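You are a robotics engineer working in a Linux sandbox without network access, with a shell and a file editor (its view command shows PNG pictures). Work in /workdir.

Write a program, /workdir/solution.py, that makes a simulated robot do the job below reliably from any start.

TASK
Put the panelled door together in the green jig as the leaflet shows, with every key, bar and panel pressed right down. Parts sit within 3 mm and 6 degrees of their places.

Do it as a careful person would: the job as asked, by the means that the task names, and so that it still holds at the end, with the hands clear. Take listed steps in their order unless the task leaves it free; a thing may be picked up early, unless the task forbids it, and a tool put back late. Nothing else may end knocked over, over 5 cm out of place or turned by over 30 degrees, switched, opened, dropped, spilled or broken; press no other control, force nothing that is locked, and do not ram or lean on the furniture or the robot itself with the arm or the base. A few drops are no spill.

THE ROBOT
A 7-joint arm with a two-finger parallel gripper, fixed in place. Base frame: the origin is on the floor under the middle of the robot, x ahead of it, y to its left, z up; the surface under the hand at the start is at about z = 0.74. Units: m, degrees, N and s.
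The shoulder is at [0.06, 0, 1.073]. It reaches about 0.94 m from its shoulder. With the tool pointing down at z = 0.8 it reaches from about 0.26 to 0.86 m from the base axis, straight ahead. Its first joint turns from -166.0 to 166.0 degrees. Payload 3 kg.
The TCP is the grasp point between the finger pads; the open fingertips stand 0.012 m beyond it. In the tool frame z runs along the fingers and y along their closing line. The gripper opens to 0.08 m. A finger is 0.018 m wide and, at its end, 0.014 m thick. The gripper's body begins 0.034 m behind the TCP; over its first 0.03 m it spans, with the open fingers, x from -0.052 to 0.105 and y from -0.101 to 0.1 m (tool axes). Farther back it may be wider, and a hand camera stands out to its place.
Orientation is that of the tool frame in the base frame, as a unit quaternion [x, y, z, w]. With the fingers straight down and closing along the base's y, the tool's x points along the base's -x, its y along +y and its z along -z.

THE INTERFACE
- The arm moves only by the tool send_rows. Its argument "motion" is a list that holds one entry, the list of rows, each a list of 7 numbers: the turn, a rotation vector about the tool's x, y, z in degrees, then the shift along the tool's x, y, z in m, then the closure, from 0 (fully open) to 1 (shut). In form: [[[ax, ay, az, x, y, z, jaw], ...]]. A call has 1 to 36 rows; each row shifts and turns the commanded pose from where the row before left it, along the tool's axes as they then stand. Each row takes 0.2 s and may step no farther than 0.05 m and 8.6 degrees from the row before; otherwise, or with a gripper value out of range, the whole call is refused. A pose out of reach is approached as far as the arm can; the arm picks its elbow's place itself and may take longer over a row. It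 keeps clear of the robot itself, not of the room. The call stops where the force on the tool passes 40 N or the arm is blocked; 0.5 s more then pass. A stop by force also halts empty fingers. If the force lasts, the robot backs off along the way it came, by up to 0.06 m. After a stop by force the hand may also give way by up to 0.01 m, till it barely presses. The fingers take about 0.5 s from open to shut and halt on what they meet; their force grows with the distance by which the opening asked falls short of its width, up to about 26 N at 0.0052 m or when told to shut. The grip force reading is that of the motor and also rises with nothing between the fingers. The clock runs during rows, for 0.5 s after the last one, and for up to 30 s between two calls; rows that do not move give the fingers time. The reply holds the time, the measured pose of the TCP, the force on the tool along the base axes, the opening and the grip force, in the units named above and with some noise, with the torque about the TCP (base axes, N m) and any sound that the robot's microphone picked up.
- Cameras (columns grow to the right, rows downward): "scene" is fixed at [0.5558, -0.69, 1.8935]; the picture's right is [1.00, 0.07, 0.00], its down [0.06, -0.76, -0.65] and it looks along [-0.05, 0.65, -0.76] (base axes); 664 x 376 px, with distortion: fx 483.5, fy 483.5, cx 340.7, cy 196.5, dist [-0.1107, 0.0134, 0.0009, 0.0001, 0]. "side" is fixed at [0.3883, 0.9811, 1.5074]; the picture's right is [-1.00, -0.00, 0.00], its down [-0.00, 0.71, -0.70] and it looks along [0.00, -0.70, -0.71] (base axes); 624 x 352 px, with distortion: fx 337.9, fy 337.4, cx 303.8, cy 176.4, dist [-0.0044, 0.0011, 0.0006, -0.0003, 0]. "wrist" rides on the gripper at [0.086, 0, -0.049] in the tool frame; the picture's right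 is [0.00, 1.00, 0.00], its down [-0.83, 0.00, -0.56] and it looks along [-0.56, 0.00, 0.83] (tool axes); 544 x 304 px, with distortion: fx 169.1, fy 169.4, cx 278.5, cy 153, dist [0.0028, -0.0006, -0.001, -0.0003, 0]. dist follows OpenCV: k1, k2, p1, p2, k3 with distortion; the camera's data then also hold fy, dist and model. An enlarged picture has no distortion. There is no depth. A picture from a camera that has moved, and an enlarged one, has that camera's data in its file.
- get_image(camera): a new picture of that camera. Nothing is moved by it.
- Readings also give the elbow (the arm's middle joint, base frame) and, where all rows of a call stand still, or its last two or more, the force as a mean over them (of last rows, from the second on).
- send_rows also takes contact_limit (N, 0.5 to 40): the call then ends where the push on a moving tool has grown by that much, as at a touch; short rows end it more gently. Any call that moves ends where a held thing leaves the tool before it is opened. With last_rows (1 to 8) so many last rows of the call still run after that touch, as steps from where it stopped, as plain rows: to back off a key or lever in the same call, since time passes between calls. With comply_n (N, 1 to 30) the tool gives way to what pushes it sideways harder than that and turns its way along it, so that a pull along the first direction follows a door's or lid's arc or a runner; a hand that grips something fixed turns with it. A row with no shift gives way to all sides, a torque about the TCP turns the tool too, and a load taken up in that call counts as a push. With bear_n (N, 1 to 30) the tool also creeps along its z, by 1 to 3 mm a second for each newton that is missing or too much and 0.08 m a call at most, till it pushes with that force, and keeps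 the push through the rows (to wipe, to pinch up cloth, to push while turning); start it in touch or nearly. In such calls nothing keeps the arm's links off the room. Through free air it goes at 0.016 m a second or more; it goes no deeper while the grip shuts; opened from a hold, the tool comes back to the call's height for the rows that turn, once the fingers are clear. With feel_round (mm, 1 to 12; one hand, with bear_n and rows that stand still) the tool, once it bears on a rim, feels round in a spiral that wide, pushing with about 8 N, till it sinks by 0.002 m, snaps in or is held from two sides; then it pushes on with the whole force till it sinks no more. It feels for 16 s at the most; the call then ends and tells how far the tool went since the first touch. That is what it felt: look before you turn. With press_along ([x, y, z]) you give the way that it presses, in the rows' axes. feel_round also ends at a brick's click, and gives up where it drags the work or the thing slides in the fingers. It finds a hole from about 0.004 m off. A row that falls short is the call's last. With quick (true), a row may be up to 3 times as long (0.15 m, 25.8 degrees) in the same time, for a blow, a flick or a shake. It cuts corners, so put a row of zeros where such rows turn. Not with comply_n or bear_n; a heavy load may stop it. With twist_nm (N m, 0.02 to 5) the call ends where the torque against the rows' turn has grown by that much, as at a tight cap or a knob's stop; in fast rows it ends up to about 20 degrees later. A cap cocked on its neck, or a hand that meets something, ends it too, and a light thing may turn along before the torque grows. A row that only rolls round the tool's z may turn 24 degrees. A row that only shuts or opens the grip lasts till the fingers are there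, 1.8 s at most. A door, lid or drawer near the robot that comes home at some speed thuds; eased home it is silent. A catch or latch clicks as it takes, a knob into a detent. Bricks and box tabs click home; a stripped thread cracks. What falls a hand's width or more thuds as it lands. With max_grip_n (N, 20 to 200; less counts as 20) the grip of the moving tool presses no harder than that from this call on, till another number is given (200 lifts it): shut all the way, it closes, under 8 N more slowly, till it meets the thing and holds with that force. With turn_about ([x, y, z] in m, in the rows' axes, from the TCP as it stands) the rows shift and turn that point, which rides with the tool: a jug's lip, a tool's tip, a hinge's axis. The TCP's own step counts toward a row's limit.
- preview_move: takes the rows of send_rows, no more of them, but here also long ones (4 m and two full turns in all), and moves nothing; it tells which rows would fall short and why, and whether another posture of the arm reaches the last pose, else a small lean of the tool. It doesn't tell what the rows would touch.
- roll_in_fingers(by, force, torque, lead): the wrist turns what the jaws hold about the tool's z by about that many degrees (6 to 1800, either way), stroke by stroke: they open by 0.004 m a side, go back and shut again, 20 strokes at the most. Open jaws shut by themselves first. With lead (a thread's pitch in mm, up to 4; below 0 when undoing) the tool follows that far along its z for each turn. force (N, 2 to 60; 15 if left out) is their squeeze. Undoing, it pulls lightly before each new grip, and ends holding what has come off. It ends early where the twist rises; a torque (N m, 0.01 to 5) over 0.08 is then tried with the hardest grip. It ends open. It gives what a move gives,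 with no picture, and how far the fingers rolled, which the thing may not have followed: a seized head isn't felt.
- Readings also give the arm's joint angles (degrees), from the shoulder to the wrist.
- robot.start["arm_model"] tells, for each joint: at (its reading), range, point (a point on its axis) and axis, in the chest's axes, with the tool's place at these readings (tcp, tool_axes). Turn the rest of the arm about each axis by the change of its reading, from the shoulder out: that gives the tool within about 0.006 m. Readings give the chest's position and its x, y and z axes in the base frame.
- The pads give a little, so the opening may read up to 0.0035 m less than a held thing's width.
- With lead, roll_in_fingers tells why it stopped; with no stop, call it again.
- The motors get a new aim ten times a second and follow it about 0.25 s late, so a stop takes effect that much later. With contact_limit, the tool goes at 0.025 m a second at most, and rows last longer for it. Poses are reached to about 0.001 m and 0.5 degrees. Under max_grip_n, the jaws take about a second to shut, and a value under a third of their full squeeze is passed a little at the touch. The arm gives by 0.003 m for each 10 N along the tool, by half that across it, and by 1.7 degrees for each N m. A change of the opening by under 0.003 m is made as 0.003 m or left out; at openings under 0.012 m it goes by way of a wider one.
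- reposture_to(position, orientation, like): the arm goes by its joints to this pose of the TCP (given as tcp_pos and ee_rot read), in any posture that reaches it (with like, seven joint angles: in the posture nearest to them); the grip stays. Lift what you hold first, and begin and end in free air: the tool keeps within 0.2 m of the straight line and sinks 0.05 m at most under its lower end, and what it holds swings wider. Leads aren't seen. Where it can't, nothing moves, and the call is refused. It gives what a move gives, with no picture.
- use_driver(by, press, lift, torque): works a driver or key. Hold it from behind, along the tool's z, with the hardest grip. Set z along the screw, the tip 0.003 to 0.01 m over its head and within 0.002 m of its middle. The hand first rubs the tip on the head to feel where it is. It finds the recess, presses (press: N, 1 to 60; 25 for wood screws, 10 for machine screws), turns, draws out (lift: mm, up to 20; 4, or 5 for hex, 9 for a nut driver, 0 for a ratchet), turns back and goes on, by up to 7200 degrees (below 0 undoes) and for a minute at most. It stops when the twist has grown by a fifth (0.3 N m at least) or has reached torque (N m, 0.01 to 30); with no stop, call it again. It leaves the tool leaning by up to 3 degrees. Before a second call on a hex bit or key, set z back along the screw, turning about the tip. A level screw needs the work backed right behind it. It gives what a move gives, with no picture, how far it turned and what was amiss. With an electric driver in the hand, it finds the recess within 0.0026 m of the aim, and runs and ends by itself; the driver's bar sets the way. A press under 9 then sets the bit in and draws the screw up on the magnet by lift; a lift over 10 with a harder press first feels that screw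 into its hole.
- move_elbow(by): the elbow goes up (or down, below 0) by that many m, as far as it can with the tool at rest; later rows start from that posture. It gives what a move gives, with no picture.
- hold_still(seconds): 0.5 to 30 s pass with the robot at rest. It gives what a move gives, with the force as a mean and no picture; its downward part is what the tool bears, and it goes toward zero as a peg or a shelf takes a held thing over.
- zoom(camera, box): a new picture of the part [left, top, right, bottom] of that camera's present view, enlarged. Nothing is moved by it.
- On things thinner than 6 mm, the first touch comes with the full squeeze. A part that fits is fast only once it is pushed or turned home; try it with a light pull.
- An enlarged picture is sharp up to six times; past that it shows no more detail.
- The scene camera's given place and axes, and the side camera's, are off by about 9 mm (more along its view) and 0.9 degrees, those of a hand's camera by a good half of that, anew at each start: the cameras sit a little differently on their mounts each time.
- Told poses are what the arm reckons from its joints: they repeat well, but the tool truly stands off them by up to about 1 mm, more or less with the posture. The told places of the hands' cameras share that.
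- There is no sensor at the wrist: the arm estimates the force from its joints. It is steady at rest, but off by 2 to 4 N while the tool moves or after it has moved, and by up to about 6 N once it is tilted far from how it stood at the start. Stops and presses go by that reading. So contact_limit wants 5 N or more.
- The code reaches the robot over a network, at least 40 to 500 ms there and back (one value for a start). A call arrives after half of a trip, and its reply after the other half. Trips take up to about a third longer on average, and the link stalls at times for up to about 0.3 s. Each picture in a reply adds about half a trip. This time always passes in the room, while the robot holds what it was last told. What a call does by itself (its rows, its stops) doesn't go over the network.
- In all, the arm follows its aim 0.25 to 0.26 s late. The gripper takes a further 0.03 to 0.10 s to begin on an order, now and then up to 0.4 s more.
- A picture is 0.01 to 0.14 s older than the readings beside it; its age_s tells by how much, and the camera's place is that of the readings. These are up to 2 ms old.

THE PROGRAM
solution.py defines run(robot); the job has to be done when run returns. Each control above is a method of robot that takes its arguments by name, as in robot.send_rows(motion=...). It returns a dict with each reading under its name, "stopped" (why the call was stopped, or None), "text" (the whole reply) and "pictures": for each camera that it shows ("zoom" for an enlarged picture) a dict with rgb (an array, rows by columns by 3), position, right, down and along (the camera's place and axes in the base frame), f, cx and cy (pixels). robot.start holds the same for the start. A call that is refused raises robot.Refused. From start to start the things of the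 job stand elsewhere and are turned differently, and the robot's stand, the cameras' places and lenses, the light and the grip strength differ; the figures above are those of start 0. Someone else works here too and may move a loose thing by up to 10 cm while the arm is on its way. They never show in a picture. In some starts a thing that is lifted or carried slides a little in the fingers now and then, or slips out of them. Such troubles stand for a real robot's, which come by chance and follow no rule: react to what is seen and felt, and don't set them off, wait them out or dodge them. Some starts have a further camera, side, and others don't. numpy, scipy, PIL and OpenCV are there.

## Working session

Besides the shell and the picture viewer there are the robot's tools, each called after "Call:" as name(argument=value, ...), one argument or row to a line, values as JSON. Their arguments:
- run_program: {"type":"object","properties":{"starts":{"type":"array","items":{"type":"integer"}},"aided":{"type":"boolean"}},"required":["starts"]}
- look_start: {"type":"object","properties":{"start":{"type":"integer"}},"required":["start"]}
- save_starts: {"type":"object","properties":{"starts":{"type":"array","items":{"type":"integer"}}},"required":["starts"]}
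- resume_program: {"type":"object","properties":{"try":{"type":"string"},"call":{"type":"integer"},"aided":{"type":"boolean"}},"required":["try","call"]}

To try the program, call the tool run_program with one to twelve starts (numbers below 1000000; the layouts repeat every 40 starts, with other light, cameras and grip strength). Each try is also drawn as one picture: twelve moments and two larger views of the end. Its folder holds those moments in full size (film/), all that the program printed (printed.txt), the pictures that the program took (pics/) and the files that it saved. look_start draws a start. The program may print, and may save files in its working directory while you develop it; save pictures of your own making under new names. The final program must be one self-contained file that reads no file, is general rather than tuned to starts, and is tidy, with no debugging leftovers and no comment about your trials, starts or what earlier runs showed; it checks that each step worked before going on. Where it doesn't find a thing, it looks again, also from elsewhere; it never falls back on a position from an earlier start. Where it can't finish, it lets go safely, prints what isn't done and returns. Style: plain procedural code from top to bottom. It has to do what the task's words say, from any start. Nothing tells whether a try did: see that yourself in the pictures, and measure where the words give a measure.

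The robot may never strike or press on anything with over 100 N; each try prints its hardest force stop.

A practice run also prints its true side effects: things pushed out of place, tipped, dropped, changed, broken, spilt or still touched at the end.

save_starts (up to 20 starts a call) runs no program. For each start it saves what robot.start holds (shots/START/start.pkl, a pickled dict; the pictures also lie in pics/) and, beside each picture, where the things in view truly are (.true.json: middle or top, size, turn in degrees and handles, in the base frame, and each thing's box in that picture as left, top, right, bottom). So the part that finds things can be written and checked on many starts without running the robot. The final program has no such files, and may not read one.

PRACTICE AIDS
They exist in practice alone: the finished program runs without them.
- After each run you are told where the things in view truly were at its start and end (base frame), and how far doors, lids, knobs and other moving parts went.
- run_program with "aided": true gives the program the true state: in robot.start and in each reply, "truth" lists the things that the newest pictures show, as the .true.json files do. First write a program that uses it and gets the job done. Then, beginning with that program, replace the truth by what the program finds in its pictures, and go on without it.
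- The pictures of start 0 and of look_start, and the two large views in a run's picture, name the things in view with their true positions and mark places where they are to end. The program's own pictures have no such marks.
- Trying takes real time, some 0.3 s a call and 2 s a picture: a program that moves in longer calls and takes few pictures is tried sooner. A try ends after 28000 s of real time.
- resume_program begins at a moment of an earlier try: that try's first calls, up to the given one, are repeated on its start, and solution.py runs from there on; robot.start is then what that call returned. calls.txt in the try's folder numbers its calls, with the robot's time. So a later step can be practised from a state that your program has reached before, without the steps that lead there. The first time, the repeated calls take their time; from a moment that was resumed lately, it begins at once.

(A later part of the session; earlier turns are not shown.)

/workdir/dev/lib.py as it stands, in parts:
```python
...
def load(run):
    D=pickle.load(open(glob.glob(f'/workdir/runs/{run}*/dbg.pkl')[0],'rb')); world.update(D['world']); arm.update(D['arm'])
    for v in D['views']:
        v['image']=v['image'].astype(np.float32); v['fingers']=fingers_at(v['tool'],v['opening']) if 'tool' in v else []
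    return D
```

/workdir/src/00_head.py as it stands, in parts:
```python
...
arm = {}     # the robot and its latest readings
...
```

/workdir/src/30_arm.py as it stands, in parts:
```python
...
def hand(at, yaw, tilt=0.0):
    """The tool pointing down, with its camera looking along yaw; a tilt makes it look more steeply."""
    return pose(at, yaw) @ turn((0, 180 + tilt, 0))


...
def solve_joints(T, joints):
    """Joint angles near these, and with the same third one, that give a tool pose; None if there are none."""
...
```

```bash
cd /workdir && cat src/50_jig.py src/60_find.py src/70_handle.py src/90_run.py
```

```text
# ---------------------------------------------------------------- the jig and the hand camera

def best_matches(plan, pattern, yaws):
    """For each point of a plan view, how well a pattern matches at the best of the yaws, and that yaw."""
    scores = []
    for yaw in yaws:
        spin = cv2.getRotationMatrix2D((len(pattern) // 2,) * 2, -float(yaw), 1)
        scores.append(cv2.filter2D(plan, -1, cv2.warpAffine(pattern, spin, pattern.shape), borderType=cv2.BORDER_REPLICATE))
    return np.max(scores, 0), np.array(yaws)[np.argmax(scores, 0)]


def green_plate(view, middle, half):
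    """The likeliest pose of the jig in a view, from its colour, and how well it matches."""
    ground = grid(pose((*middle, JIG_HEIGHT)), half, 5)
    pixels = project(view, ground)
    r, g, b = np.log(sample(cv2.blur(view['image'], (3, 3)), pixels) + 8).transpose(2, 0, 1)
    green = np.clip((g - np.maximum(r - 0.05, b + 0.08)) / 0.1, 0, 1) * in_picture(view, pixels)
    local, model = grid(np.eye(4), 230, 5), world['models']['jig']
    bare = inside(model, local - (0, 0, 1)) & ~inside(model, local + (0, 0, 1))
    pattern = (2 * bare - 1.0 * inside(model, local - (0, 0, 1), 20)) / bare.sum()
    score, yaws = best_matches(green, pattern.astype(np.float32), range(0, 180, 2))
    J = pose(ground.reshape(-1, 3)[score.argmax()], yaws.flat[score.argmax()])
    return J @ pose(yaw=180 * (J[:2, 1] @ J[:2, 3] < 0)), score.max()


def sighting(view, T):
    """The jig as one view has it: the tool's pose, the jig's pose in the camera, and the weight of that."""
    model = world['models']['jig']
    points, gain, _, weight = edge_equations(view, model, T, outline(view, model, T, [], 2.5), 2)
    A = jacobian_in(T, points, gain)
    spread = np.linalg.inv(A.T @ (A * weight[:, None])) + np.diag([0.2] * 3 + [0.03] * 3) ** 2
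    return view['tool'], inv(view['eye']) @ T, np.linalg.cholesky(np.linalg.inv(spread)).T


def mount_misfit(x, J, sightings):
    J, mount = J @ twist(x[6:]), arm['told mount'] @ twist(x[:6])
    errors = [weight @ untwist(inv(tool @ mount @ seen) @ J) for tool, seen, weight in sightings]
    return np.hstack(errors + [x[:3] / 8, x[3:6], J[:2, 2] / 0.001])


def calibrate(views, J):
    """Finds the hand camera's true mount and the jig's pose from several views of the jig; None if they disagree."""
    turns = np.vstack([np.c_[np.eye(3), v['reading'][:3, :3]] for v in views] + [0.3 * np.eye(3, 6)])
    shifts = np.hstack([(v['told'] - v['reading'])[:3, 3] for v in views] + [np.zeros(3)])
    arm['offset'], place = np.split(np.linalg.lstsq(turns, shifts, rcond=None)[0], 2)
    arm['told mount'] = arm['mount'] = pose(place)
    arm['mount'][:3, :3] = Rotation.from_matrix([(inv(v['reading']) @ v['told'])[:3, :3] for v in views]).mean().as_matrix()
    for doubt in (24, 8, 3, 0):
        sightings = []
        for view in views:
            mount_view(view)
            T = search([view], 'jig', J, doubt * np.array([1, 1, 0.7, 0, 0, 0.12]), step=1.5 + doubt / 10)
            T, agreed = fit([view], 'jig', T, (3, 3, 3, 0.3, 0.3, 1), reaches=(6, 4, 3, 2) if doubt > 3 else (3, 2))
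            if agreed > 0.5:
                sightings.append(sighting(view, T))
        if len(sightings) < 3:
            return None
        best = least_squares(mount_misfit, np.zeros(12), args=(J, sightings), loss='soft_l1', f_scale=2)
        J, arm['mount'] = J @ twist(best.x[6:]), arm['told mount'] @ twist(best.x[:6])
    for view in views:
        mount_view(view)
    return J if len(sightings) > 3 and np.mean(best.fun ** 2) < 4 else None


def box_of(name, T, margin=0.0):
    """The corners of a box round a body."""
    model = world['models'][name]
    return apply(T, list(itertools.product(*zip(model['low'] - margin, model['high'] + margin))))


def set_jig(J):
    """Takes a pose for the jig, and keeps the room behind it free till the leaflet is found."""
    world.update(jig=J, leaflet=J @ pose((0, 160, TABLE_HEIGHT - JIG_HEIGHT)) @ turn((60, 0, 0)))


def find_jig():
    """Finds the jig and the leaflet, and calibrates the hand camera on the jig; tells whether that worked."""
    cameras = [camera for camera in ('scene', 'side') if camera in arm['robot'].start['pictures']]
    for attempt in range(4):
        J, match = green_plate(take(cameras[attempt % len(cameras)]), (400, 0), 800)
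        if match < 0.45:
            swing(hand((350, 300 * (-1) ** attempt, 1100), 0))
            continue
        set_jig(J)
        heading = yaw_of(J) + 90
        wide = view_of(J[:3, 3], None, itertools.product((390, 430, 350), (heading, bearing_of(J[:3, 3])), (8, 0, 18)))
        J, match = green_plate(wide, J[:2, 3], 300) if wide else (J, 0)
        if match < 0.45:
            continue
        set_jig(J)
        views = [view_of(J[:3, 3], box_of('jig', J, 15), itertools.product(aways, (heading + turned + 7 * attempt,), slants))
                 for turned, aways, slants in ((0, (270, 300, 330), (3, 13)), (0, (270, 300, 330), (32, 24, 16)),
                                               (90, (270, 300, 330), (24, 14, 4)), (-70, (270, 300, 330), (24, 14, 4)),
                                               (170, (270, 300, 330), (9, 18, 0)))]
        views = [view for view in views if view]
        J = calibrate(views, J) if len(views) > 3 else None
        if J is not None:
            set_jig(J)
            mount_view(wide)
            foot = J @ pose((0, 205, TABLE_HEIGHT - JIG_HEIGHT))
            T = search([wide], 'leaflet', foot @ turn((60, 0, 0)), (110, 60, 0, 0, 0, 14), frame=foot, step=3)
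            T, agreed = fit([wide] + views, 'leaflet', T, (9, 9, 1, 1, 0.2, 3), frame=foot, reaches=(8, 6, 4, 3))
            dbg('leaflet', (inv(J) @ T)[:3, 3], agreed, 'J', J[:3, 3], 'X', untwist(inv(arm['told mount']) @ arm['mount']))  #dev
            if agreed > 0.2:
                world['leaflet'] = T
            return True
    return False


# ---------------------------------------------------------------- finding the loose parts

def fixed_parts():
    return [('jig', world['jig']), ('leaflet', world['leaflet'])] + [(p['name'], world['jig'] @ p['seat']) for p in world['placed']]


def tint(view, name):
    """A picture in which the part's wood is brighter than table and mats."""
    return np.log(cv2.GaussianBlur(view['image'], (0, 0), 0.8) + 8) @ np.float32(KIT[name]['tint'])


def table_area(view, ground):
    """Which points of a plan view lie within the blue table top."""
    pixels = project(view, ground)
    r, g, b = np.log(sample(cv2.blur(view['image'], (5, 5)), pixels) + 8).transpose(2, 0, 1)
    seen = in_picture(view, pixels, 2)
    cool = cv2.erode(np.uint8(seen & (r - b < min(np.percentile((r - b)[seen], 10) + 0.15, 0.15))), np.ones((3, 3)))
    area = np.zeros(seen.shape, np.uint8)
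    if cool.any():
        cv2.fillConvexPoly(area, cv2.convexHull(cv2.findNonZero(cool)), 1)
    return seen & (cv2.dilate(area, np.ones((5, 5))) > 0)


def candidates(view, name, middle, known):
    """Level poses at which a view's colours suggest a part, best first, with their contrast."""
    model, step = world['models'][name], 2.0
    height = KIT[name]['face']
    ground = grid(pose((*middle[:2], MAT_HEIGHT + height)), 320, step)
    local = grid(np.eye(4), step * (model['high'][0] // step + 12), step, height - 0.1)
    body = inside(model, local)
    ring = cv2.dilate(np.uint8(body), np.ones((9, 9))) - cv2.dilate(np.uint8(body), np.ones((3, 3)))
    yaws = range(0, KIT[name]['symmetry'], int(np.clip(300 / model['high'][0], 2, 15)))
    score, yaws = best_matches(sample(tint(view, name), project(view, ground)),
                               np.float32(body / body.sum() - ring / ring.sum()), yaws)
    peaks = (score == cv2.dilate(score, np.ones((7, 7)))) & (score > 0.2) & table_area(view, ground)
    spots, score, yaws = ground[peaks], score[peaks], yaws[peaks]
    free = ~hidden(spots, view['eye'][:3, 3], bodies_of(known) + view['fingers'])
    return [(pose(spots[k] - (0, 0, height), yaws[k]), score[k]) for k in np.argsort(-score) if free[k]]


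def overlaps(name, T, parts):
    core = apply(T, world['models'][name]['core'])
    return any(inside(m, apply(inv(S), core)).mean() > 0.15 for m, S in bodies_of(parts)
               if np.linalg.norm(S[:3, 3] - T[:3, 3]) < m['high'][0] + world['models'][name]['high'][0] + 50)


def parts_in(view, names, middle):
    """The loose parts of these kinds that a wide view shows."""
    found = []
    for name in names:
        missing = KIT[name]['count'] - sum(p['name'] == name for p in world['placed'])
        known, tried, rated = fixed_parts() + found, [], []
        for T, contrast in candidates(view, name, middle, known) if missing else []:
            if len(tried) > missing + 3 or overlaps(name, T, known + tried):
                continue
            agreed = 1.0
            if name != 'key':
                turns = (0, 180) if KIT[name]['symmetry'] == 360 else (0,)
                starts = [search([view], name, T @ pose(yaw=a), (14, 7, 0, 0, 0, 3), step=1.3) for a in turns]
                T, agreed = max((fit([view], name, S, (3, 3, 3, 3, 2, 3), bodies_of(known), reaches=(3, 2)) for S in starts),
                                key=lambda f: f[1])
            tried.append((name, T))
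            rated.append((agreed, contrast, T))
        rated.sort(key=lambda r: -r[0] * r[1])
        dbg('rated', name, [(round(a, 2), round(c, 2)) for a, c, _ in rated])  #dev
        for agreed, contrast, T in rated:
            if missing and agreed > 0.45 and contrast > 0.4 and not overlaps(name, T, fixed_parts() + found):
                found.append((name, T))
                missing -= 1
    return found


def survey(name):
    """Looks over the table, from one place after another, till a part of this kind shows."""
    left = name in ('stile', 'rail', 'key')
    side, kinds = (-1, list(KIT)[:3]) if left else (1, list(KIT)[3:])
    spots = [(360 * side, -10), (450 * side, 70), (280 * side, -110), (0, 0), (-360 * side, -10)]
    for x, y in spots:
        middle = apply(world['jig'], (x, y, 0))
        heading = bearing_of(middle)
        view = view_of(middle, grid(pose(middle, yaw_of(world['jig'])), 210, 420).reshape(-1, 3),
                       itertools.product((430, 390), (heading, heading + 180), (5, 15, 25)))
        if view:
            found = parts_in(view, kinds, middle)
            dbg_draw(view, found)  #dev
            world['loose'] = found + [(n, T) for n, T in world['loose'] if n not in kinds]
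            if any(n == name for n, _ in found):
                return


def examine(name, T, others):
    """The exact pose of a part that lies near T, from close views; None if it isn't there."""
    centre, views = centre_of(name, T), []
    heading, away = bearing_of(centre), 130 + 0.7 * world['models'][name]['high'][0]
    for turned in (-35, 35):
        view = view_of(centre, box_of(name, T, 18), itertools.product((away, away + 40), heading + turned * np.array([1, 0, 3]), (25, 12, 35)))
        views += [view] if view else []
    if not views:
        return None
    level = pose(centre, yaw_of(T))
    starts = [T @ pose(yaw=a) for a in (range(0, 180, 30) if name == 'key' else (0,))]
    fits = [fit(views, name, search(views, name, S, (8, 8, 6, 0, 0, 15 if name == 'key' else 3), others, step=3),
                (3, 3, 3, 5, 5, 5), others) for S in starts]
    T, agreed = max(fits, key=lambda f: f[1])
    dbg('examine', name, T[:3, 3], lean_of(T), agreed)  #dev
    for view in views: dbg_draw(view, [(name, T)])  #dev
    world['views'] = views
    return T if agreed > 0.35 else None


# ---------------------------------------------------------------- picking up

def lowered(T, by):
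    return pose((0, 0, -by)) @ T


def room_round(tool, opening, parts):
    """How near the hand and its fingers come to any of the parts."""
    hand_bodies = [(world['models']['hand'], tool)] + fingers_at(tool, opening)
    points = [apply(T, np.vstack([model['points'], model['core']])) for model, T in bodies_of(parts)]
    points = np.vstack(points + [np.zeros((1, 3))])
    points = points[np.linalg.norm(points - tool[:3, 3], axis=1) < 200]
    return min(distance(model, apply(inv(T), points)).min(initial=99) for model, T in hand_bodies)


def can_stand(tool, opening, parts):
    return (posture(tool) is not None and off_leaflet(swept_points(tool, opening), 8)
            and room_round(tool, opening, parts) > 0.3)


def plan_grip(name, T, seat, others):
    """A grip (the tool in the part's frame) that serves both where the part lies and in its seat, with that seat."""
    kit, plans = KIT[name], []
    for (x, y, heading), flip in itertools.product(kit['grips'], (0, 180)):
        grip = hand((x, y, kit['tips'] + 12), heading + flip)
        if can_stand(T @ grip, kit['width'] + 10, others):
            for yaw in range(0, 360, kit['symmetry']):
                put = world['jig'] @ seat @ pose(yaw=yaw) @ grip
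                if can_stand(lowered(put, -3), kit['width'] + 5, fixed_parts()[2:]):
                    rolls = posture(T @ grip)[6] + 30, posture(lowered(put, -3))[6] + 30
                    plans.append((np.abs(rolls).max() + 0.3 * np.ptp(rolls) + 9 * abs(x) + x, grip, seat @ pose(yaw=yaw)))
    return min(plans, key=lambda plan: plan[0])[1:] if plans else (None, None)


def steer(T):
    """Moves to a pose, making up for how far the tool stands off its aim now."""
    aim = T @ inv(arm['tool']) @ arm['aim']
    aim[2, 3] = T[2, 3] + arm['aim'][2, 3] - arm['tool'][2, 3]
    move(aim, 4)
    dbg('steer', untwist(inv(T) @ arm['tool']))  #dev


def feel_down(by, limit, step):
    """Lowers the tool till it has gone so far or meets with so much force; tells whether it met it."""
    T = lowered(arm['aim'], by)
    send(rows_between(arm['aim'], T, step), contact_limit=limit)
    arm['aim'] = arm['tool'] if arm['stopped'] else T
    dbg('feel', by, arm['tool'][2, 3] - T[2, 3], arm['force'], arm['stopped'])  #dev
    return bool(arm['stopped'])


def pick_up(name, T, grip, others):
    """Takes a part by the grip after a last look; tells whether it is in the hand."""
    kit, height = KIT[name], world['models'][name]['high'][2]
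    rise = height - kit['tips'] + 8
    jaws(kit['width'] + 30)
    if not travel(lowered(T @ grip, -rise)):
        return False
    view = take('wrist', box_of(name, T, 8))
    T, _ = fit(world['views'] + [view], name, T, (1, 1, 1, 2, 2, 2), others)
    agreed = agreement([view], name, T, others)
    dbg('last look', T[:3, 3], lean_of(T), agreed); dbg_draw(view, [(name, T)])  #dev
    if agreed < 0.2:
        return False
    if lean_of(T) < 3:
        T = pose(T[:3, 3], yaw_of(T))
    arm['jaw'] = 1 - (kit['width'] + 10) / 80
    steer(lowered(T @ grip, 4 - rise))
    feel_down(rise - 4, 8, 3)
    jaws(0)
    dbg('grip', arm['opening'], untwist(inv(T @ grip) @ arm['tool']), arm['force'])  #dev
    if abs(arm['opening'] - kit['width'] + 1) > 3.5:
        jaws(kit['width'] + 10)
        return False
    held = inv(arm['tool']) @ T
    arm['load'] = (name, held)
    return True


# ---------------------------------------------------------------- putting in

def roomiest(name, seat):
    """The pose near a seat that leaves a part the most room to its neighbours as they really sit."""
    points = world['models'][name]['points']
    points = points[(points[:, 2] < KIT[name]['entry'])] + (0, 0, 1)
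    points = points[min(distance(m, apply(inv(S) @ seat, points)) for m, S in []) ] if 0 else points
    return seat


def line_up(name, seat):
    """Looks at the held part and the door under it; gives the tool pose that would seat the part, or None."""
    held, target = arm['load'][1], world['jig'] @ seat
    view = take('wrist', np.vstack([box_of(name, arm['tool'] @ held, 5), box_of(name, target, 15)]))
    T, fixed = view['tool'] @ held, fixed_parts()
    found = search([view], name, T, (2, 1, 2, 0, 0, 0), frame=view['tool'])
    T, agreed = fit([view], name, found, (1, 0.5, 0.5, 0.5, 0.7, 0.7), frame=view['tool'], prior=T)
    C = correction([view], fixed[:1] + fixed[2:], target, (0.3, 0.3, 0.2, 0.03, 0.03, 0.06), bodies_of([(name, T)]), reaches=(4, 3, 2))
    dbg('line up', agreed, 'slip', untwist(inv(view['tool']) @ T @ inv(held)), 'door', untwist(inv(target) @ C @ target), 'read', untwist(inv(arm['tool']) @ view['tool']))  #dev
    dbg_draw(view, [(name, T)] + [(n, C @ S) for n, S in fixed])  #dev
    arm['load'] = (name, inv(view['tool']) @ T)
    return C @ target @ inv(arm['load'][1]) if agreed > 0.2 else None


def put_in(name, seat):
    """Lowers the held part into its seat and lets go; tells whether it went in."""
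    kit = KIT[name]
    goal = world['jig'] @ seat @ inv(arm['load'][1])
    if not travel(lowered(goal, -kit['entry'] - 7)):
        return False
    for attempt in range(3):
        goal = line_up(name, seat)
        if goal is None:
            return False
        outward = pose(apply(world['jig'] @ seat, (0, -1.3, 0)) - apply(world['jig'] @ seat, (0, 0, 0))) if name == 'rail' else np.eye(4)
        for above in (4.5, 3, 1.5):
            steer(lowered(outward @ goal, -kit['entry'] - above))
        if name == 'rail' and not feel_down(8, 6, 1.5):
            steer(lowered(goal, goal[2, 3] - arm['tool'][2, 3]))
        spare = 3.5 if 'panel' in name else -2
        feel_down(arm['tool'][2, 3] - goal[2, 3] - spare, 8, 1.5)
        left = arm['tool'][2, 3] - goal[2, 3]
        dbg('left', left, untwist(inv(goal) @ arm['tool']))  #dev
        if left < kit['entry'] - 3:
            break
        move(lowered(goal, -kit['entry'] - 7), 4)
    jaws(kit['width'] + 6)
    arm['load'] = None
    return True


def press(name, seat):
    """Presses a part down with the shut fingers; tells how far it still stands over its place."""
    top = world['jig'] @ seat @ pose((0, 0, world['models'][name]['high'][2] + 12))
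    above = arm['aim'].copy()
    above[2, 3] = max(top[2, 3], arm['tool'][2, 3] + world['models'][name]['high'][2] - KIT[name]['tips']) + 4
    move(above, 8)
    above[:2, 3] = top[:2, 3]
    arm['jaw'] = 1.0
    move(above, 8)
    jaws(0)
    feel_down(above[2, 3] - top[2, 3] + 10, 24, 1.2)
    proud = arm['tool'][2, 3] - top[2, 3]
    dbg('press', proud, arm['force'], arm['text'][-300:] if name == 'stile' else '')  #dev
    move(above, 8)
    return proud


def check_door():
    """Looks at the door and notes how its parts sit."""
    J = world['jig']
    view = view_of(J[:3, 3], box_of('jig', J, 5), itertools.product((240, 270), (yaw_of(J) + 90,), (8, 18)))
    fixed = fixed_parts()
    J = correction([view], fixed[:1], J, (0.3, 0.3, 0.2, 0.03, 0.03, 0.06), bodies_of(fixed[2:]), reaches=(3, 2)) @ J
    for part in world['placed']:
        others = bodies_of([('jig', J)] + [(p['name'], J @ p['seat']) for p in world['placed'] if p is not part])
        T, agreed = fit([view], part['name'], J @ part['seat'], (0.5, 0.5, 0.5, 0.1, 0.1, 0.5), others, reaches=(3, 2))
        if part is world['placed'][-1]: dbg('sits', part['name'], untwist(inv(J @ part['seat']) @ T), agreed)  #dev
    dbg_draw(view, fixed)  #dev


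# ---------------------------------------------------------------- the job

def fit_part(name, seat):
    for attempt in range(3):
        if not any(n == name for n, _ in world['loose']):
            survey(name)
        mine = [p for p in world['loose'] if p[0] == name]
        if not mine:
            continue
        part = min(mine, key=lambda p: np.linalg.norm(p[1][:2, 3]))
        world['loose'] = [p for p in world['loose'] if p is not part]
        others = fixed_parts() + world['loose']
        T = examine(name, part[1], bodies_of(others))
        if T is None:
            continue
        grip, turned = plan_grip(name, T, seat, others[2:])
        if grip is None or not pick_up(name, T, grip, bodies_of(others)):
            continue
        if put_in(name, turned):
            press(name, turned)
            world['placed'].append({'name': name, 'seat': turned})
            check_door()
            return True
        return False
    return False


def run(robot):
    wake(robot)
    world.update(models=kit_models(), placed=[], loose=[])
    if not find_jig():
        print('Not done: the jig was not found.')
        return
    for name, at, yaw in STEPS:
        dbg('=====', name, at)  #dev
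        if not fit_part(name, pose(at, yaw)):
            print('Not done:', name)
            break
    move(raised(arm['aim'], 60))
```

```bash
cd /workdir && cat dev/tail_dbg.py dev/lib.py dev/show.py; ls dev runs shots | head -100; cat runs/010_start32/dbg.txt | cut -c1-220 | head -120
```

```text
import pickle, time, traceback
np.set_printoptions(suppress=True, linewidth=200, precision=2)
DBG = {'views': [], 'draws': [], 'log': [], 'file': None, 't0': time.time()}
def dbg(*a):
    line = ' '.join('%.2f' % x if isinstance(x, float) else str(x) for x in a)
    DBG['file'].write('%d|v%d ' % (len(DBG['log']), len(DBG['views']) - 1) + line + '\n'); DBG['file'].flush()
def dbg_view(v):
    v['n'] = len(DBG['views']); DBG['views'].append(v)
def dbg_draw(v, parts):
    DBG['draws'].append((v['n'], [(n, T.copy()) for n, T in parts]))
class Rec:
    def __init__(s, r): s.r = r; s.start = r.start; s.Refused = r.Refused
    def __getattr__(s, k):
        def f(**a):
            try: o = getattr(s.r, k)(**a)
            except s.r.Refused as e:
                DBG['log'].append((k, a, str(e))); dbg('REFUSED', k, str(e)[:200]); raise
            DBG['log'].append((k, a, o))
            if o.get('stopped') and 'contact_limit' not in a: dbg('STOP', k, o['stopped'])
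            for w in ('thud', 'sound', 'heard', 'left the'):
                if w in o.get('text', ''): dbg('TEXT', [l for l in o['text'].split('\n') if w in l]); break
            return o
        return f
main = run
def run(robot):
    DBG['file'] = open('dbg.txt', 'w')
    try: main(Rec(robot))
    except Exception: dbg(traceback.format_exc()); print(traceback.format_exc()[-600:])
    V = [{k: (x.astype(np.uint8) if k == 'image' else x) for k, x in v.items() if isinstance(k, str) and k != 'fingers'} for v in DBG['views']]
    pickle.dump(dict(views=V, draws=DBG['draws'], log=DBG['log'], start=robot.start, world={k: x for k, x in world.items() if k not in ('models', 'views')},
                     arm={k: x for k, x in arm.items() if k != 'robot'}), open('dbg.pkl', 'wb'))
    print('real', int(time.time() - DBG['t0']), 's; calls', len(DBG['log']), 'views', len(V), 'placed', len(world.get('placed', [])))
import glob,pickle,sys,time,json
for f in sorted(glob.glob('/workdir/src/*.py')): exec(compile(open(f).read(),f,'exec'))
sys.path.insert(0,'/workdir/dev'); from mont import mont
np.set_printoptions(suppress=True,linewidth=200,precision=2)
world['models']=kit_models()
def draw(v,bodies,sc=1.5,flip=True,text=None):
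    im=cv2.resize(np.ascontiguousarray(v['image'].clip(0,255).astype(np.uint8)[...,::-1]),None,fx=sc,fy=sc,interpolation=cv2.INTER_CUBIC)
    B=[(world['models'][n] if isinstance(n,str) else n,T) for n,T in bodies]
    for k,(m,T) in enumerate(B):
        uv=edges_of(v,m,T,B[:k]+B[k+1:])[1]
        for u in ((uv+.5)*sc-.5): cv2.circle(im,(int(round(u[0]*16)),int(round(u[1]*16))),8,(255,0,255),-1,cv2.LINE_AA,4)
    im=np.ascontiguousarray(im[::-1,::-1]) if flip else im
    if text: cv2.putText(im,text,(4,14),0,0.45,(0,255,255),1)
    return im
def survey_views(s):
    st=pickle.load(open(f'/workdir/shots/{s}/start.pkl','rb')); note(st)
    arm['told mount']=arm['mount']=inv(arm['tool'])@told_pose(st['pictures']['wrist']); arm['offset']=np.zeros(3)
    J,L=pickle.load(open(f'/workdir/runs/009_start{s}/log.pkl','rb')); V=[]
    for v in L:
        w=dict(image=v['rgb'].astype(np.float32),f=v['f'],centre=v['c'],told=v['told'],eye=v['told'],fingers=[],tag=v['tag'],reading=v['tool'],opening=v['opening'])
        if v['tag']!='scene': mount_view(w)
        V.append(w)
    return V
S12=[0,1,6,11,12,15,17,18,21,26,31,35]
def truth(s):
    out={}
    for c in ('scene','side','wrist'):
        for t in json.load(open(f'/workdir/shots/{s}/pics/000_{c}.true.json'))['things']: out[(t['name'],tuple(t['centre']))]=t
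    return list(out.values())
NAME={'short mitred rail':'rail','long middle bar':'middle bar','butterfly key':'key','oak panel':'oak panel','long mitred stile':'stile','short cross bar':'cross bar','walnut panel':'walnut panel'}
def views32():
    P=pickle.load(open('/workdir/runs/008_start32/pics.pkl','rb')); X,B,E=pickle.load(open('/workdir/dev/ba3.pkl','rb'))[:3]
    V=[dict(image=p['rgb'].astype(np.float32),f=p['f'],centre=np.array([p['cx'],p['cy']])-.5,eye=told_pose(p)@twist(e)@X['X'],fingers=[],tag=p['tag']) for p,e in zip(P,E)]
    N={'cross':'cross bar','middle':'middle bar','panel':'oak panel'}
    return V,[(N.get(n,n),T) for n,T in B]
def dbg(*a): pass
dbg_view=dbg_draw=dbg
def load(run):
    D=pickle.load(open(glob.glob(f'/workdir/runs/{run}*/dbg.pkl')[0],'rb')); world.update(D['world']); arm.update(D['arm'])
    for v in D['views']:
        v['image']=v['image'].astype(np.float32); v['fingers']=fingers_at(v['tool'],v['opening']) if 'tool' in v else []
    return D
exec(open('/workdir/dev/lib.py').read())
D=load(sys.argv[1]); ims=[]; sc=float(sys.argv[4]) if len(sys.argv)>4 else 1
for k in eval(sys.argv[2]):
    v=D['views'][abs(k)]; d=[p for n,p in D['draws'] if n==k]
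    ims.append(draw(v,(d[-1] if d else [])+(v['fingers'] if k>=0 and len(sys.argv)>5 else []),sc,flip='tool' in v,text=str(k)))
mont(ims,int(sys.argv[3]),'/tmp/a.png')
dev:
ba.py
ba1.pkl
ba2.pkl
ba2.py
ba3.pkl
ba3.py
base.py
cal.pkl
lib.py
meas.py
mont.py
show.py
t_cal.py
t_det.py
tail_dbg.py
tail_exp1.py
tail_survey.py

runs:
002_start1
004_start1
005_start32
006_start32
007_start32
008_start32
009_start0
009_start1
009_start11
009_start12
009_start15
009_start17
009_start18
009_start21
009_start26
009_start31
009_start35
009_start6
010_start32
011_start32

shots:
0
1
10
11
12
13
14
15
16
17
18
19
2
20
21
22
23
24
25
26
27
28
29
3
30
31
32
33
34
35
36
37
38
39
4
5
6
7
8
9
13|v6 leaflet [ 35.08 201.96 -11.73] 0.90 J [465.1  -89.48 753.92] X [ 1.87 -0.21  4.29 -0.07  0.28  0.08]
13|v6 ===== stile (0, 84, 0)
15|v7 rated stile [(np.float64(0.87), np.float32(0.68)), (np.float64(0.9), np.float32(0.65)), (np.float64(0.44), np.float32(0.69)), (np.float64(0.31), np.float32(0.46)), (np.float64(0.26), np.float32(0.51)), (np.float64(
15|v7 rated rail [(np.float64(0.8), np.float32(0.8)), (np.float64(0.86), np.float32(0.61)), (np.float64(0.37), np.float32(0.38)), (np.float64(0.25), np.float32(0.5)), (np.float64(0.31), np.float32(0.37)), (np.float64(0.3
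15|v7 rated key [(1.0, np.float32(0.71)), (1.0, np.float32(0.7)), (1.0, np.float32(0.61)), (1.0, np.float32(0.57)), (1.0, np.float32(0.31)), (1.0, np.float32(0.3)), (1.0, np.float32(0.29)), (1.0, np.float32(0.29))]
19|v9 examine stile [439.49 274.14 748.2 ] 0.80 0.92
23|v10 last look [439.45 274.03 748.4 ] 0.74 0.74
24|v10 steer [ 0.62  0.7   0.1  -0.57 -0.01  0.16]
25|v10 feel 15.00 0.13 [-0.5  1.1  0.4] None
26|v10 grip 35.50 [ 0.55  0.09 -0.2  -0.11 -0.   -0.29] [1.1 0.9 0.6]
30|v11 line up 0.75 slip [ 0.24  0.42  0.29 -0.04 -0.39 -0.11] door [-0.16  0.23 -0.17 -0.01  0.   -0.01] read [-0.28 -0.32 -0.42  0.08 -0.05  0.  ]
31|v11 steer [ 0.35  0.18 -0.36  0.15 -0.11  0.13]
32|v11 steer [-0.16  0.08  0.04 -0.1   0.29 -0.04]
33|v11 steer [-0.16 -0.22  0.13  0.15 -0.11 -0.04]
34|v11 feel 12.86 8.83 [-0.8  0.7  4.4] stopped in row 6: the force on the tool changed by as much as was asked; the commanded pose now lies on the row's line, as far along as the tool got
34|v11 left 6.96 [ 0.09  0.09 -6.96  0.31 -0.28 -0.04]
36|v12 line up 0.73 slip [ 0.02  0.04  0.05  0.01 -0.   -0.02] door [-0.18  0.28 -0.17 -0.01  0.   -0.01] read [ 0.27 -0.23 -0.39  0.11  0.05 -0.  ]
37|v12 steer [ 0.05 -0.13 -0.12 -0.16  0.21 -0.06]
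38|v12 steer [-0.05  0.17 -0.32  0.24 -0.04 -0.05]
39|v12 steer [-0.15 -0.23  0.18 -0.16 -0.44 -0.06]
40|v12 feel 12.82 9.35 [-0.4 -0.1  2.5] stopped in row 5: the force on the tool changed by as much as was asked; the commanded pose now lies on the row's line, as far along as the tool got
40|v12 left 7.42 [ 0.4  -0.42 -7.42 -0.08 -0.36  0.03]
42|v13 line up 0.76 slip [ 0.04  0.   -0.02  0.02  0.07  0.01] door [-0.07  0.22 -0.12 -0.    0.   -0.01] read [-0.05 -0.56 -0.11  0.15  0.04 -0.01]
43|v13 steer [ 0.29 -0.46 -0.49  0.26  0.04 -0.05]
44|v13 steer [ 0.79  0.33  0.12 -0.15 -0.37 -0.05]
45|v13 steer [-0.11 -0.06 -0.09 -0.15  0.28 -0.05]
46|v13 feel 13.09 8.47 [ 0.9 -1.4  0.3] stopped in row 6: the force on the tool changed by as much as was asked; the commanded pose now lies on the row's line, as far along as the tool got
46|v13 left 6.59 [ 0.02  0.05 -6.59  0.02 -0.2  -0.05]
52|v13 feel 31.08 10.38 [-0.2  0.1  0.6] stopped in row 26: the force on the tool changed by as much as was asked; the commanded pose now lies on the row's line, as far along as the tool got
52|v13 press 0.38 [-0.2  0.1  0.6] w a turn about the tool's z of: [260.0, -150.0]
chest position: [-0.0, -0.0001, 1.073]
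chest axes: [[1.0, 0.0, 0.0], [0.0, 1.0, 0.0], [0.0, 0.0, 1.0]]
stopped in row 26: the force on the tool changed by as much as was asked; the commanded pose now lies on the row's line, as far along as the tool got
55|v14 sits stile [ 0.03  0.06  0.07 -0.01  0.    0.14] 0.80
55|v14 ===== stile (0, -84, 0)
59|v16 examine stile [435.74 341.86 747.79] 1.08 0.89
63|v17 last look [435.72 341.81 747.92] 1.07 0.85
64|v17 steer [-0.25 -0.52  0.12  0.   -0.11 -0.1 ]
65|v17 feel 15.00 0.03 [ 1.9 -0.1 -0.5] None
66|v17 grip 35.50 [-0.35 -0.53  0.42  0.   -0.11 -0.1 ] [ 0.8 -0.3  0.2]
70|v18 line up 0.80 slip [ 0.31 -0.19  0.07  0.   -0.05 -0.01] door [ 0.05  0.03 -0.07 -0.    0.01 -0.01] read [ 0.17 -0.09  0.54  0.07  0.16  0.  ]
71|v18 steer [ 0.29  0.82  0.09 -0.08  0.11 -0.12]
72|v18 steer [ 0.19 -0.48  0.09 -0.08  0.11  0.37]
73|v18 steer [-0.61 -0.08 -0.01 -0.08  0.11 -0.12]
74|v18 feel 13.01 2.35 [0.8 0.8 1.5] stopped in row 9: the force on the tool changed by as much as was asked; the commanded pose now lies on the row's line, as far along as the tool got
74|v18 left 0.11 [-0.41 -0.18 -0.11 -0.16  0.03  0.04]
79|v18 feel 14.00 10.29 [-1.3  1.5  7.5] stopped in row 11: the force on the tool changed by as much as was asked; the commanded pose now lies on the row's line, as far along as the tool got
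79|v18 press 0.29 [-1.3  1.5  7.5] ow a turn about the tool's z of: [90.0, -330.0]
chest position: [-0.0, -0.0001, 1.073]
chest axes: [[1.0, 0.0, 0.0], [0.0, 1.0, 0.0], [0.0, 0.0, 1.0]]
stopped in row 11: the force on the tool changed by as much as was asked; the commanded pose now lies on the row's line, as far along as the tool got
83|v19 sits stile [-0.13 -0.28  0.23  0.    0.   -0.04] 0.85
83|v19 ===== rail (121, 0, 0)
87|v21 examine rail [488.8  140.52 748.01] 0.93 0.81
91|v22 last look [488.71 140.38 748.17] 0.68 0.83
92|v22 steer [ 0.09  0.79  0.17 -0.12  0.11 -0.19]
93|v22 feel 15.00 -0.35 [0.2 0.  1.4] None
94|v22 grip 35.20 [ 0.31  0.3   0.37 -0.12  0.11  0.15] [-1.   0.2  0.6]
98|v23 line up 0.66 slip [ 0.19  0.49 -0.26 -0.22  0.34  0.52] door [-0.31 -0.01  0.12  0.01 -0.   -0.01] read [-0.09  0.31 -0.05 -0.08 -0.03 -0.08]
99|v23 steer [ 0.33  0.44  0.25 -0.18 -0.11  0.04]
100|v23 steer [-0.67 -0.56 -0.25 -0.07 -0.11  0.04]
101|v23 steer [ 0.43  0.34 -0.15 -0.07 -0.11  0.04]
102|v23 feel 8 -0.24 [ 1.2  0.8 -0.6] None
103|v23 steer [-0.47 -0.36 -0.2   0.27  0.24 -0.42]
104|v23 feel 13.25 2.41 [ 0.7  0.8 -0.3] stopped in row 9: the force on the tool changed by as much as was asked; the commanded pose now lies on the row's line, as far along as the tool got
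104|v23 left 0.45 [-0.27 -0.26 -0.45  0.27  0.24 -0.31]
109|v23 feel 14.00 10.50 [1.2 0.7 0.8] stopped in row 11: the force on the tool changed by as much as was asked; the commanded pose now lies on the row's line, as far along as the tool got
109|v23 press 0.24 [1.2 0.7 0.8] 
113|v24 sits rail [-0.04 -0.13  0.07  0.    0.    0.23] 0.74
113|v24 ===== rail (-121, 0, 0)
117|v26 examine rail [484.97 208.43 748.  ] 0.75 0.86
121|v27 last look [485.12 208.11 748.16] 0.31 0.70
122|v27 steer [-0.22 -0.22 -0.34  0.    0.    0.1 ]
123|v27 feel 15.00 0.05 [-0.4  0.5  1.2] None
124|v27 grip 35.20 [-0.32 -0.22  0.06  0.   -0.11  0.21] [-0.4  0.3  1.3]
128|v28 line up 0.86 slip [-0.01  0.19  0.22 -0.04 -0.06  0.11] door [ 0.24  0.2  -0.04  0.    0.   -0.01] read [-0.16 -0.05 -0.27 -0.08 -0.01 -0.02]
129|v28 steer [ 0.22  0.35 -0.   -0.02 -0.17 -0.2 ]
130|v28 steer [-0.29 -0.65 -0.4   0.1   0.4   0.26]
131|v28 steer [ 0.22  0.15  0.2  -0.36 -0.06 -0.31]
132|v28 feel 8 -0.11 [1.4 0.  0.9] None
133|v28 steer [ 0.31  0.05  0.1   0.44 -0.06  0.15]
134|v28 feel 13.10 1.59 [1.2 1.4 0.8] stopped in row 9: the force on the tool changed by as much as was asked; the commanded pose now lies on the row's line, as far along as the tool got
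134|v28 left -0.20 [ 0.01 -0.15  0.2   0.44 -0.06  0.15]
139|v28 feel 14.00 10.80 [0.9 0.3 0.1] stopped in row 11: the force on the tool changed by as much as was asked; the commanded pose now lies on the row's line, as far along as the tool got
139|v28 press 0.43 [0.9 0.3 0.1] 
143|v29 sits rail [ 0.11  0.2  -0.02 -0.01 -0.   -0.12] 0.77
143|v29 ===== key (122, 85, 5)
147|v31 examine key [306.78 136.42 748.54] 0.36 0.77
151|v33 examine key [303.89 192.43 748.27] 0.81 0.73
155|v35 examine key [351.59 139.11 748.72] 0.94 0.58
159|v36 last look [351.51 138.84 748.13] 0.15 0.75
160|v36 steer [-0.17 -0.09 -0.97  0.11  0.02  0.  ]
161|v36 feel 14.50 -0.05 [0.4 0.2 1.8] None
162|v36 grip 23.00 [-0.23  0.1  -0.67  0.11  0.02  0.  ] [0.5 0.2 1.6]
166|v37 line up 0.41 slip [ 2.38  0.01  1.03 -0.12  0.1   0.18] door [ 0.24 -0.07  0.03 -0.   -0.   -0.01] read [-0.18  0.07 -0.29 -0.02  0.07 -0.02]
167|v37 steer [ 0.24 -0.01 -0.01 -0.09 -0.23  0.15]
168|v37 steer [ 0.24 -0.15 -0.31 -0.09 -0.23  0.15]
169|v37 steer [-0.05 -0.15 -0.31 -0.13  0.28 -0.36]
170|v37 feel 16.81 16.99 [1.9 1.5 1.5] stopped in row 4: the force on the tool changed by as much as was asked; the commanded pose now lies on the row's line, as far along as the tool got
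170|v37 left 14.71 [  0.08  -0.06 -14.71  -0.08   0.38  -0.36]
172|v38 line up 0.39 slip [-0.1   0.07  0.09 -0.05  0.13  0.06] door [ 0.43 -0.02 -0.03  0.   -0.   -0.02] read [ 0.25 -0.1   0.17 -0.07  0.05  0.  ]
173|v38 steer [ 0.09 -0.27 -0.07 -0.14 -0.1   0.2 ]
174|v38 steer [ 0.09  0.58  0.43 -0.21  0.04 -0.31]
175|v38 steer [-1.19 -0.41 -0.26  0.37 -0.07  0.2 ]
176|v38 feel 16.77 16.48 [1.3 0.6 0. ] stopped in row 5: the force on the tool changed by as much as was asked; the commanded pose now lies on the row's line, as far along as the tool got
176|v38 left 14.77 [ -1.17  -0.27 -14.76   0.16   0.02   0.2 ]
178|v39 line up 0.42 slip [-0.06 -0.07  0.04 -0.01  0.12  0.06] door [ 0.34 -0.03 -0.    0.   -0.   -0.01] read [-0.18  0.08 -0.12 -0.07  0.04 -0.  ]
179|v39 steer [-0.1  -0.25 -0.4  -0.22  0.16  0.22]
180|v39 steer [-0.23  0.18  0.6  -0.22  0.16  0.12]
181|v39 steer [ 0.25  0.81 -0.51  0.28 -0.42 -0.39]
182|v39 feel 17.00 16.48 [0.6 0.3 1.4] stopped in row 4: the force on the tool changed by as much as was asked; the commanded pose now lies on the row's line, as far along as the tool got
182|v39 left 14.60 [ -0.39   0.18 -14.6    0.37  -0.21  -0.24]
188|v39 feel 35.73 7.43 [ 9.  -8.3 13.5] None
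188|v39 press -2.57 [ 9.  -8.3 13.5] 
191|v40 sits key [-0.  0. -0. -0. -0. -0.] 0.19
191|v40 ===== key (-122, 85, 5)
195|v42 examine key [348.81 195.02 748.65] 0.98 0.74
199|v43 last look [348.62 194.93 748.14] 0.20 0.73
200|v43 steer [ 0.51 -0.56 -0.16  0.23  0.02  0.12]
201|v43 feel 14.50 0.11 [-0.2  0.8  2.4] None
```

View /workdir/start0/pics/000_scene.png

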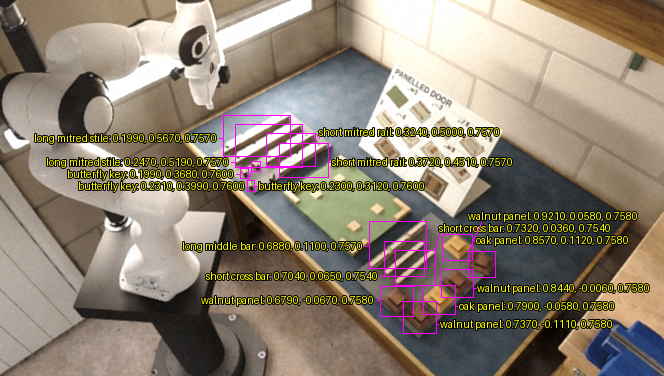

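```bash
cd /workdir && sed -n 120,200p runs/010_start32/dbg.txt | cut -c1-200; export OMP_NUM_THREADS=1; python dev/show.py 010 "[-7,-11,-23,-36,-37,-40]" 2 1.3; ls runs/010_start32 runs/010_start32/film | head -40
```

```text
201|v43 feel 14.50 0.11 [-0.2  0.8  2.4] None
202|v43 grip 23.00 [ 0.83 -0.01 -0.16  0.24 -0.1  -0.45] [0.1 2.  1.6]
206|v44 line up 0.54 slip [ 0.1   0.21  0.3   0.05 -0.1  -0.1 ] door [ 0.03  0.37 -0.21 -0.    0.    0.  ] read [-0.1  -0.13 -0.07  0.03 -0.    0.02]
207|v44 steer [-0.3   0.27 -0.47 -0.24 -0.13 -0.38]
208|v44 steer [ 0.55 -0.86  0.63  0.2   0.3   0.13]
209|v44 steer [-0.66  0.62 -0.08 -0.34 -0.17  0.13]
210|v44 feel 16.57 14.36 [0.  0.6 1.9] stopped in row 3: the force on the tool changed by as much as was asked; the commanded pose now lies on the row's line, as far along as the tool got
210|v44 left 12.27 [ -0.24   0.3  -12.27  -0.34  -0.17   0.13]
212|v45 line up 0.55 slip [-0.15  0.04  0.09  0.06 -0.05 -0.08] door [-0.01  0.45 -0.26 -0.    0.    0.01] read [-0.25 -0.16 -0.16 -0.02 -0.05  0.02]
213|v45 steer [ 0.39  0.14  0.16 -0.13 -0.29 -0.46]
214|v45 steer [ 0.39 -0.14 -0.44 -0.05  0.12  0.05]
215|v45 steer [-0.46 -0.    0.56 -0.05  0.12  0.05]
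216|v45 feel 15.94 14.53 [0.5 0.5 1.7] stopped in row 3: the force on the tool changed by as much as was asked; the commanded pose now lies on the row's line, as far along as the tool got
216|v45 left 12.34 [ -0.52   0.04 -12.34  -0.05   0.12   0.05]
218|v46 line up 0.54 slip [-0.05  0.01  0.05  0.05 -0.03 -0.05] door [ 0.08  0.43 -0.25 -0.    0.    0.  ] read [-0.12  0.11  0.03 -0.05  0.01  0.02]
219|v46 steer [ 0.22 -0.23  0.32  0.39 -0.25 -0.  ]
220|v46 steer [-0.7   0.69  0.01 -0.27 -0.15 -0.  ]
221|v46 steer [ 1.28 -0.44 -0.08  0.06  0.23 -0.  ]
222|v46 feel 16.58 13.67 [0.3 1.3 1.4] stopped in row 4: the force on the tool changed by as much as was asked; the commanded pose now lies on the row's line, as far along as the tool got
222|v46 left 11.68 [  0.17  -0.03 -11.68   0.06   0.23  -0.  ]
228|v46 feel 34.52 10.22 [0.1 0.5 2.5] stopped in row 29: the force on the tool changed by as much as was asked; the commanded pose now lies on the row's line, as far along as the tool got
228|v46 press 0.22 [0.1 0.5 2.5] 
231|v47 sits key [-0.01  0.01 -0.   -0.   -0.    0.  ] 0.60
231|v47 ===== key (122, -85, 5)
233|v48 rated stile []
233|v48 rated rail []
233|v48 rated key [(1.0, np.float32(0.67)), (1.0, np.float32(0.63))]
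237|v50 examine key [306.77 136.46 749.03] 0.52 0.68
241|v52 examine key [303.97 192.31 748.16] 0.72 0.72
243|v53 rated stile []
243|v53 rated rail []
243|v53 rated key [(1.0, np.float32(0.66)), (1.0, np.float32(0.64))]
247|v55 examine key [306.55 136.64 748.98] 0.45 0.74
runs/010_start32:
calls.txt
dbg.pkl
dbg.txt
film
film.png
pics
printed.txt
solution.py

runs/010_start32/film:
00_0s.png
01_25s.png
02_44s.png
03_67s.png
04_94s.png
05_121s.png
06_145s.png
07_180s.png
08_224s.png
09_278s.png
10_328s.png
11_401s.png
```

View /tmp/a.png

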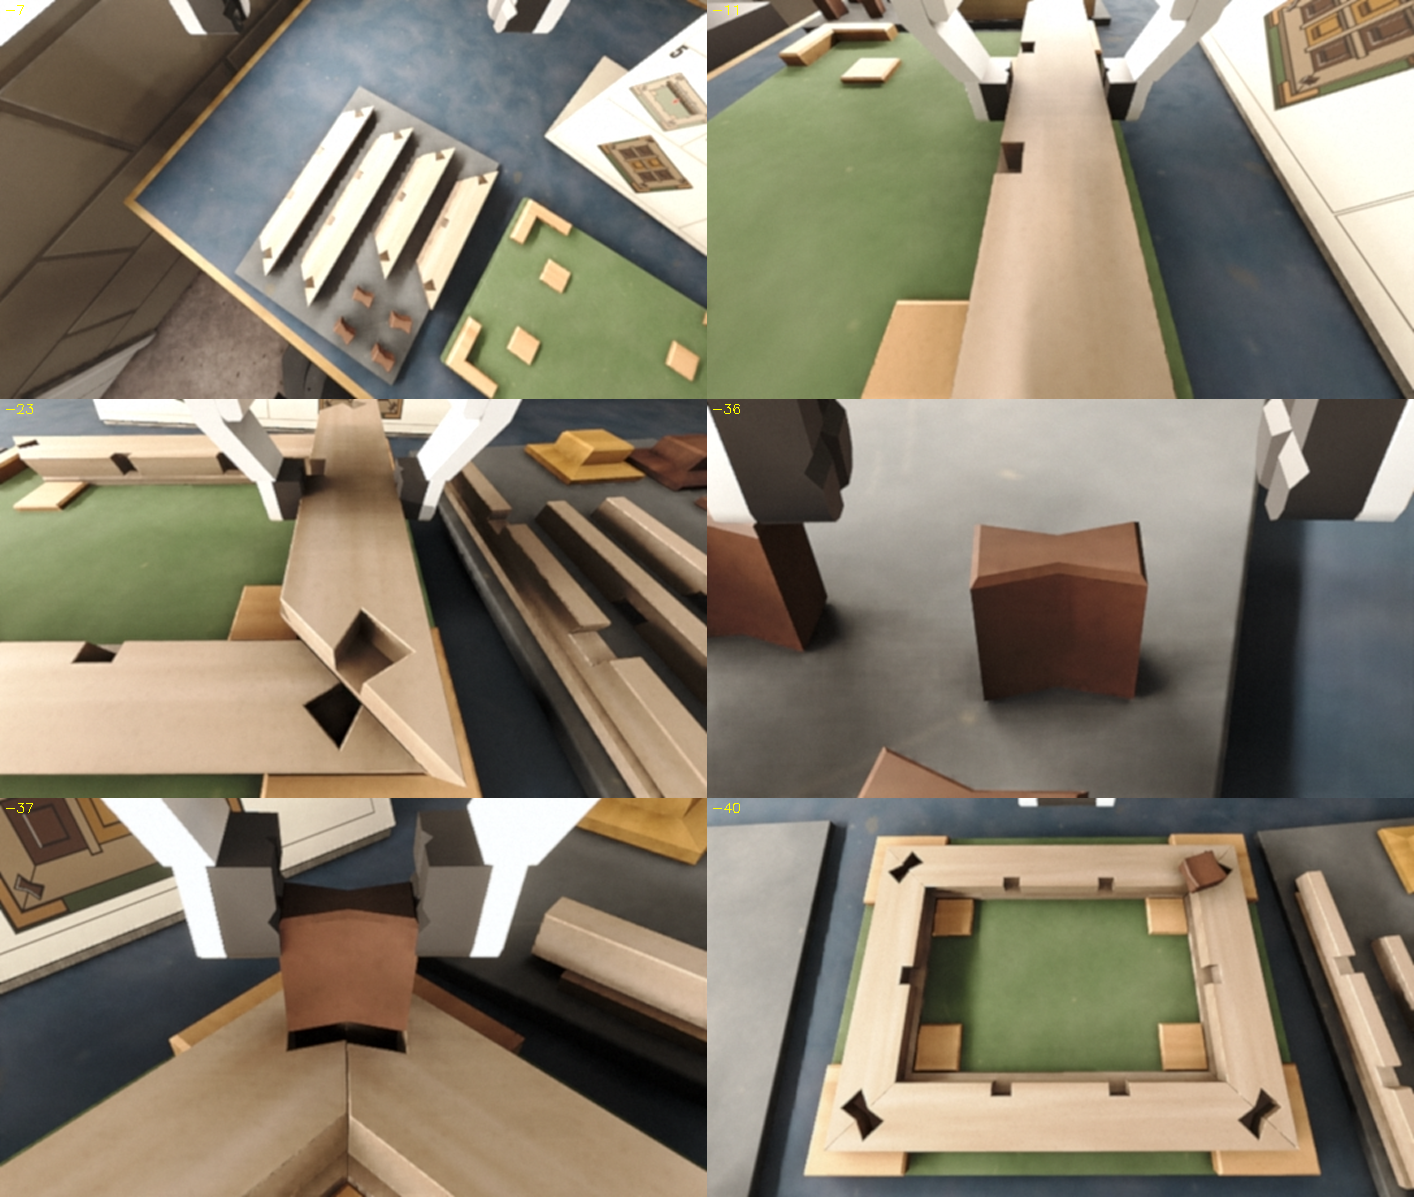

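```bash
cd /workdir && export OMP_NUM_THREADS=1 && cat > /tmp/ik.py <<'E'
exec(open('/workdir/dev/lib.py').read())
D=load('010')
print(arm['model']['range'].T)
low,high=arm['model']['range'].T
sh=arm['model']['chest']+arm['model']['point'][0]
for r in (210,230,250,270,290,310):
  for tilt in (0,):
    T=hand((sh[0]+r,0,775),0,tilt)
    for q3 in (0,20,30,45,60,75):
        res=None
        for seed in ([-0.6*q3,20,q3,165,88,-14,-75],[-0.6*q3,20,q3,160,40,10,-30],[0,15,q3,115,0,55,0]):
            j=solve_joints(T,np.array(seed,float))
            if j is not None: print(r,q3,seed[4],j.round(0), 'margin',np.minimum(j-low,high-j).min().round(0)); break
E
python /tmp/ik.py
```

```text
[[-164.  -99. -164.    6. -164.  -33. -209.]
 [ 164.   99.  164.  174.  164.  179.  119.]]
210 0 88 [ 23.  12.   0. 168. 112.   0. -89.] margin 6.0
210 20 40 [-16.   8.  20. 184.  13. -13.  -9.] margin -10.0
210 30 40 [-23.   9.  30. 184.  21. -13. -14.] margin -10.0
210 45 88 [-34.  12.  45. 183.  37. -14. -26.] margin -9.0
210 60 88 [-44.  20.  60. 178.  66. -19. -50.] margin -4.0
230 0 88 [ 22.  12.   0. 168.  99.   0. -77.] margin 6.0
230 20 88 [  0.  13.  20. 167. 104.  -5. -84.] margin 7.0
230 30 40 [-21.  10.  30. 181.  29. -10. -20.] margin -7.0
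230 45 88 [-29.  13.  45. 177.  57. -11. -42.] margin -3.0
230 60 88 [-44.  24.  60. 171.  82. -21. -68.] margin 3.0
250 0 88 [ 21.  12.   0. 168.  85.   0. -65.] margin 6.0
250 20 88 [ -1.  12.  20. 169.  79.  -4. -60.] margin 5.0
250 30 88 [-13.  12.  30. 172.  65.  -7. -48.] margin 2.0
250 45 88 [-28.  20.  45. 163. 101. -14. -86.] margin 11.0
250 60 88 [-46.  28.  60. 165.  91. -24. -80.] margin 9.0
270 0 88 [ 18.  12.   0. 168.  70.   0. -52.] margin 6.0
270 30 88 [ -18.   22.   30.  152.  132.  -14. -122.] margin 19.0
270 45 88 [ -31.   24.   45.  156.  111.  -18. -100.] margin 15.0
270 60 88 [-47.  32.  60. 159.  96. -28. -88.] margin 5.0
290 0 88 [ 14.  12.   0. 168.  52.   0. -38.] margin 6.0
290 20 88 [ -12.   23.   20.  144.  150.  -16. -145.] margin 14.0
290 30 88 [ -20.   24.   30.  147.  135.  -17. -128.] margin 16.0
290 45 88 [ -32.   27.   45.  151.  115.  -21. -107.] margin 12.0
290 60 88 [-48.  36.  60. 154.  99. -31. -94.] margin 2.0
310 0 88 [   0.   25.    0.  138.  180.  -17. -180.] margin -16.0
310 20 88 [ -13.   25.   20.  140.  151.  -18. -147.] margin 13.0
310 30 88 [ -21.   26.   30.  143.  138.  -19. -132.] margin 14.0
310 45 88 [ -33.   30.   45.  147.  118.  -23. -113.] margin 10.0
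310 60 88 [-48.  40.  60. 150. 101. -34. -99.] margin -1.0
310 75 88 [ -71.   92.   75.  149.   76.  -84. -101.] margin -51.0
```

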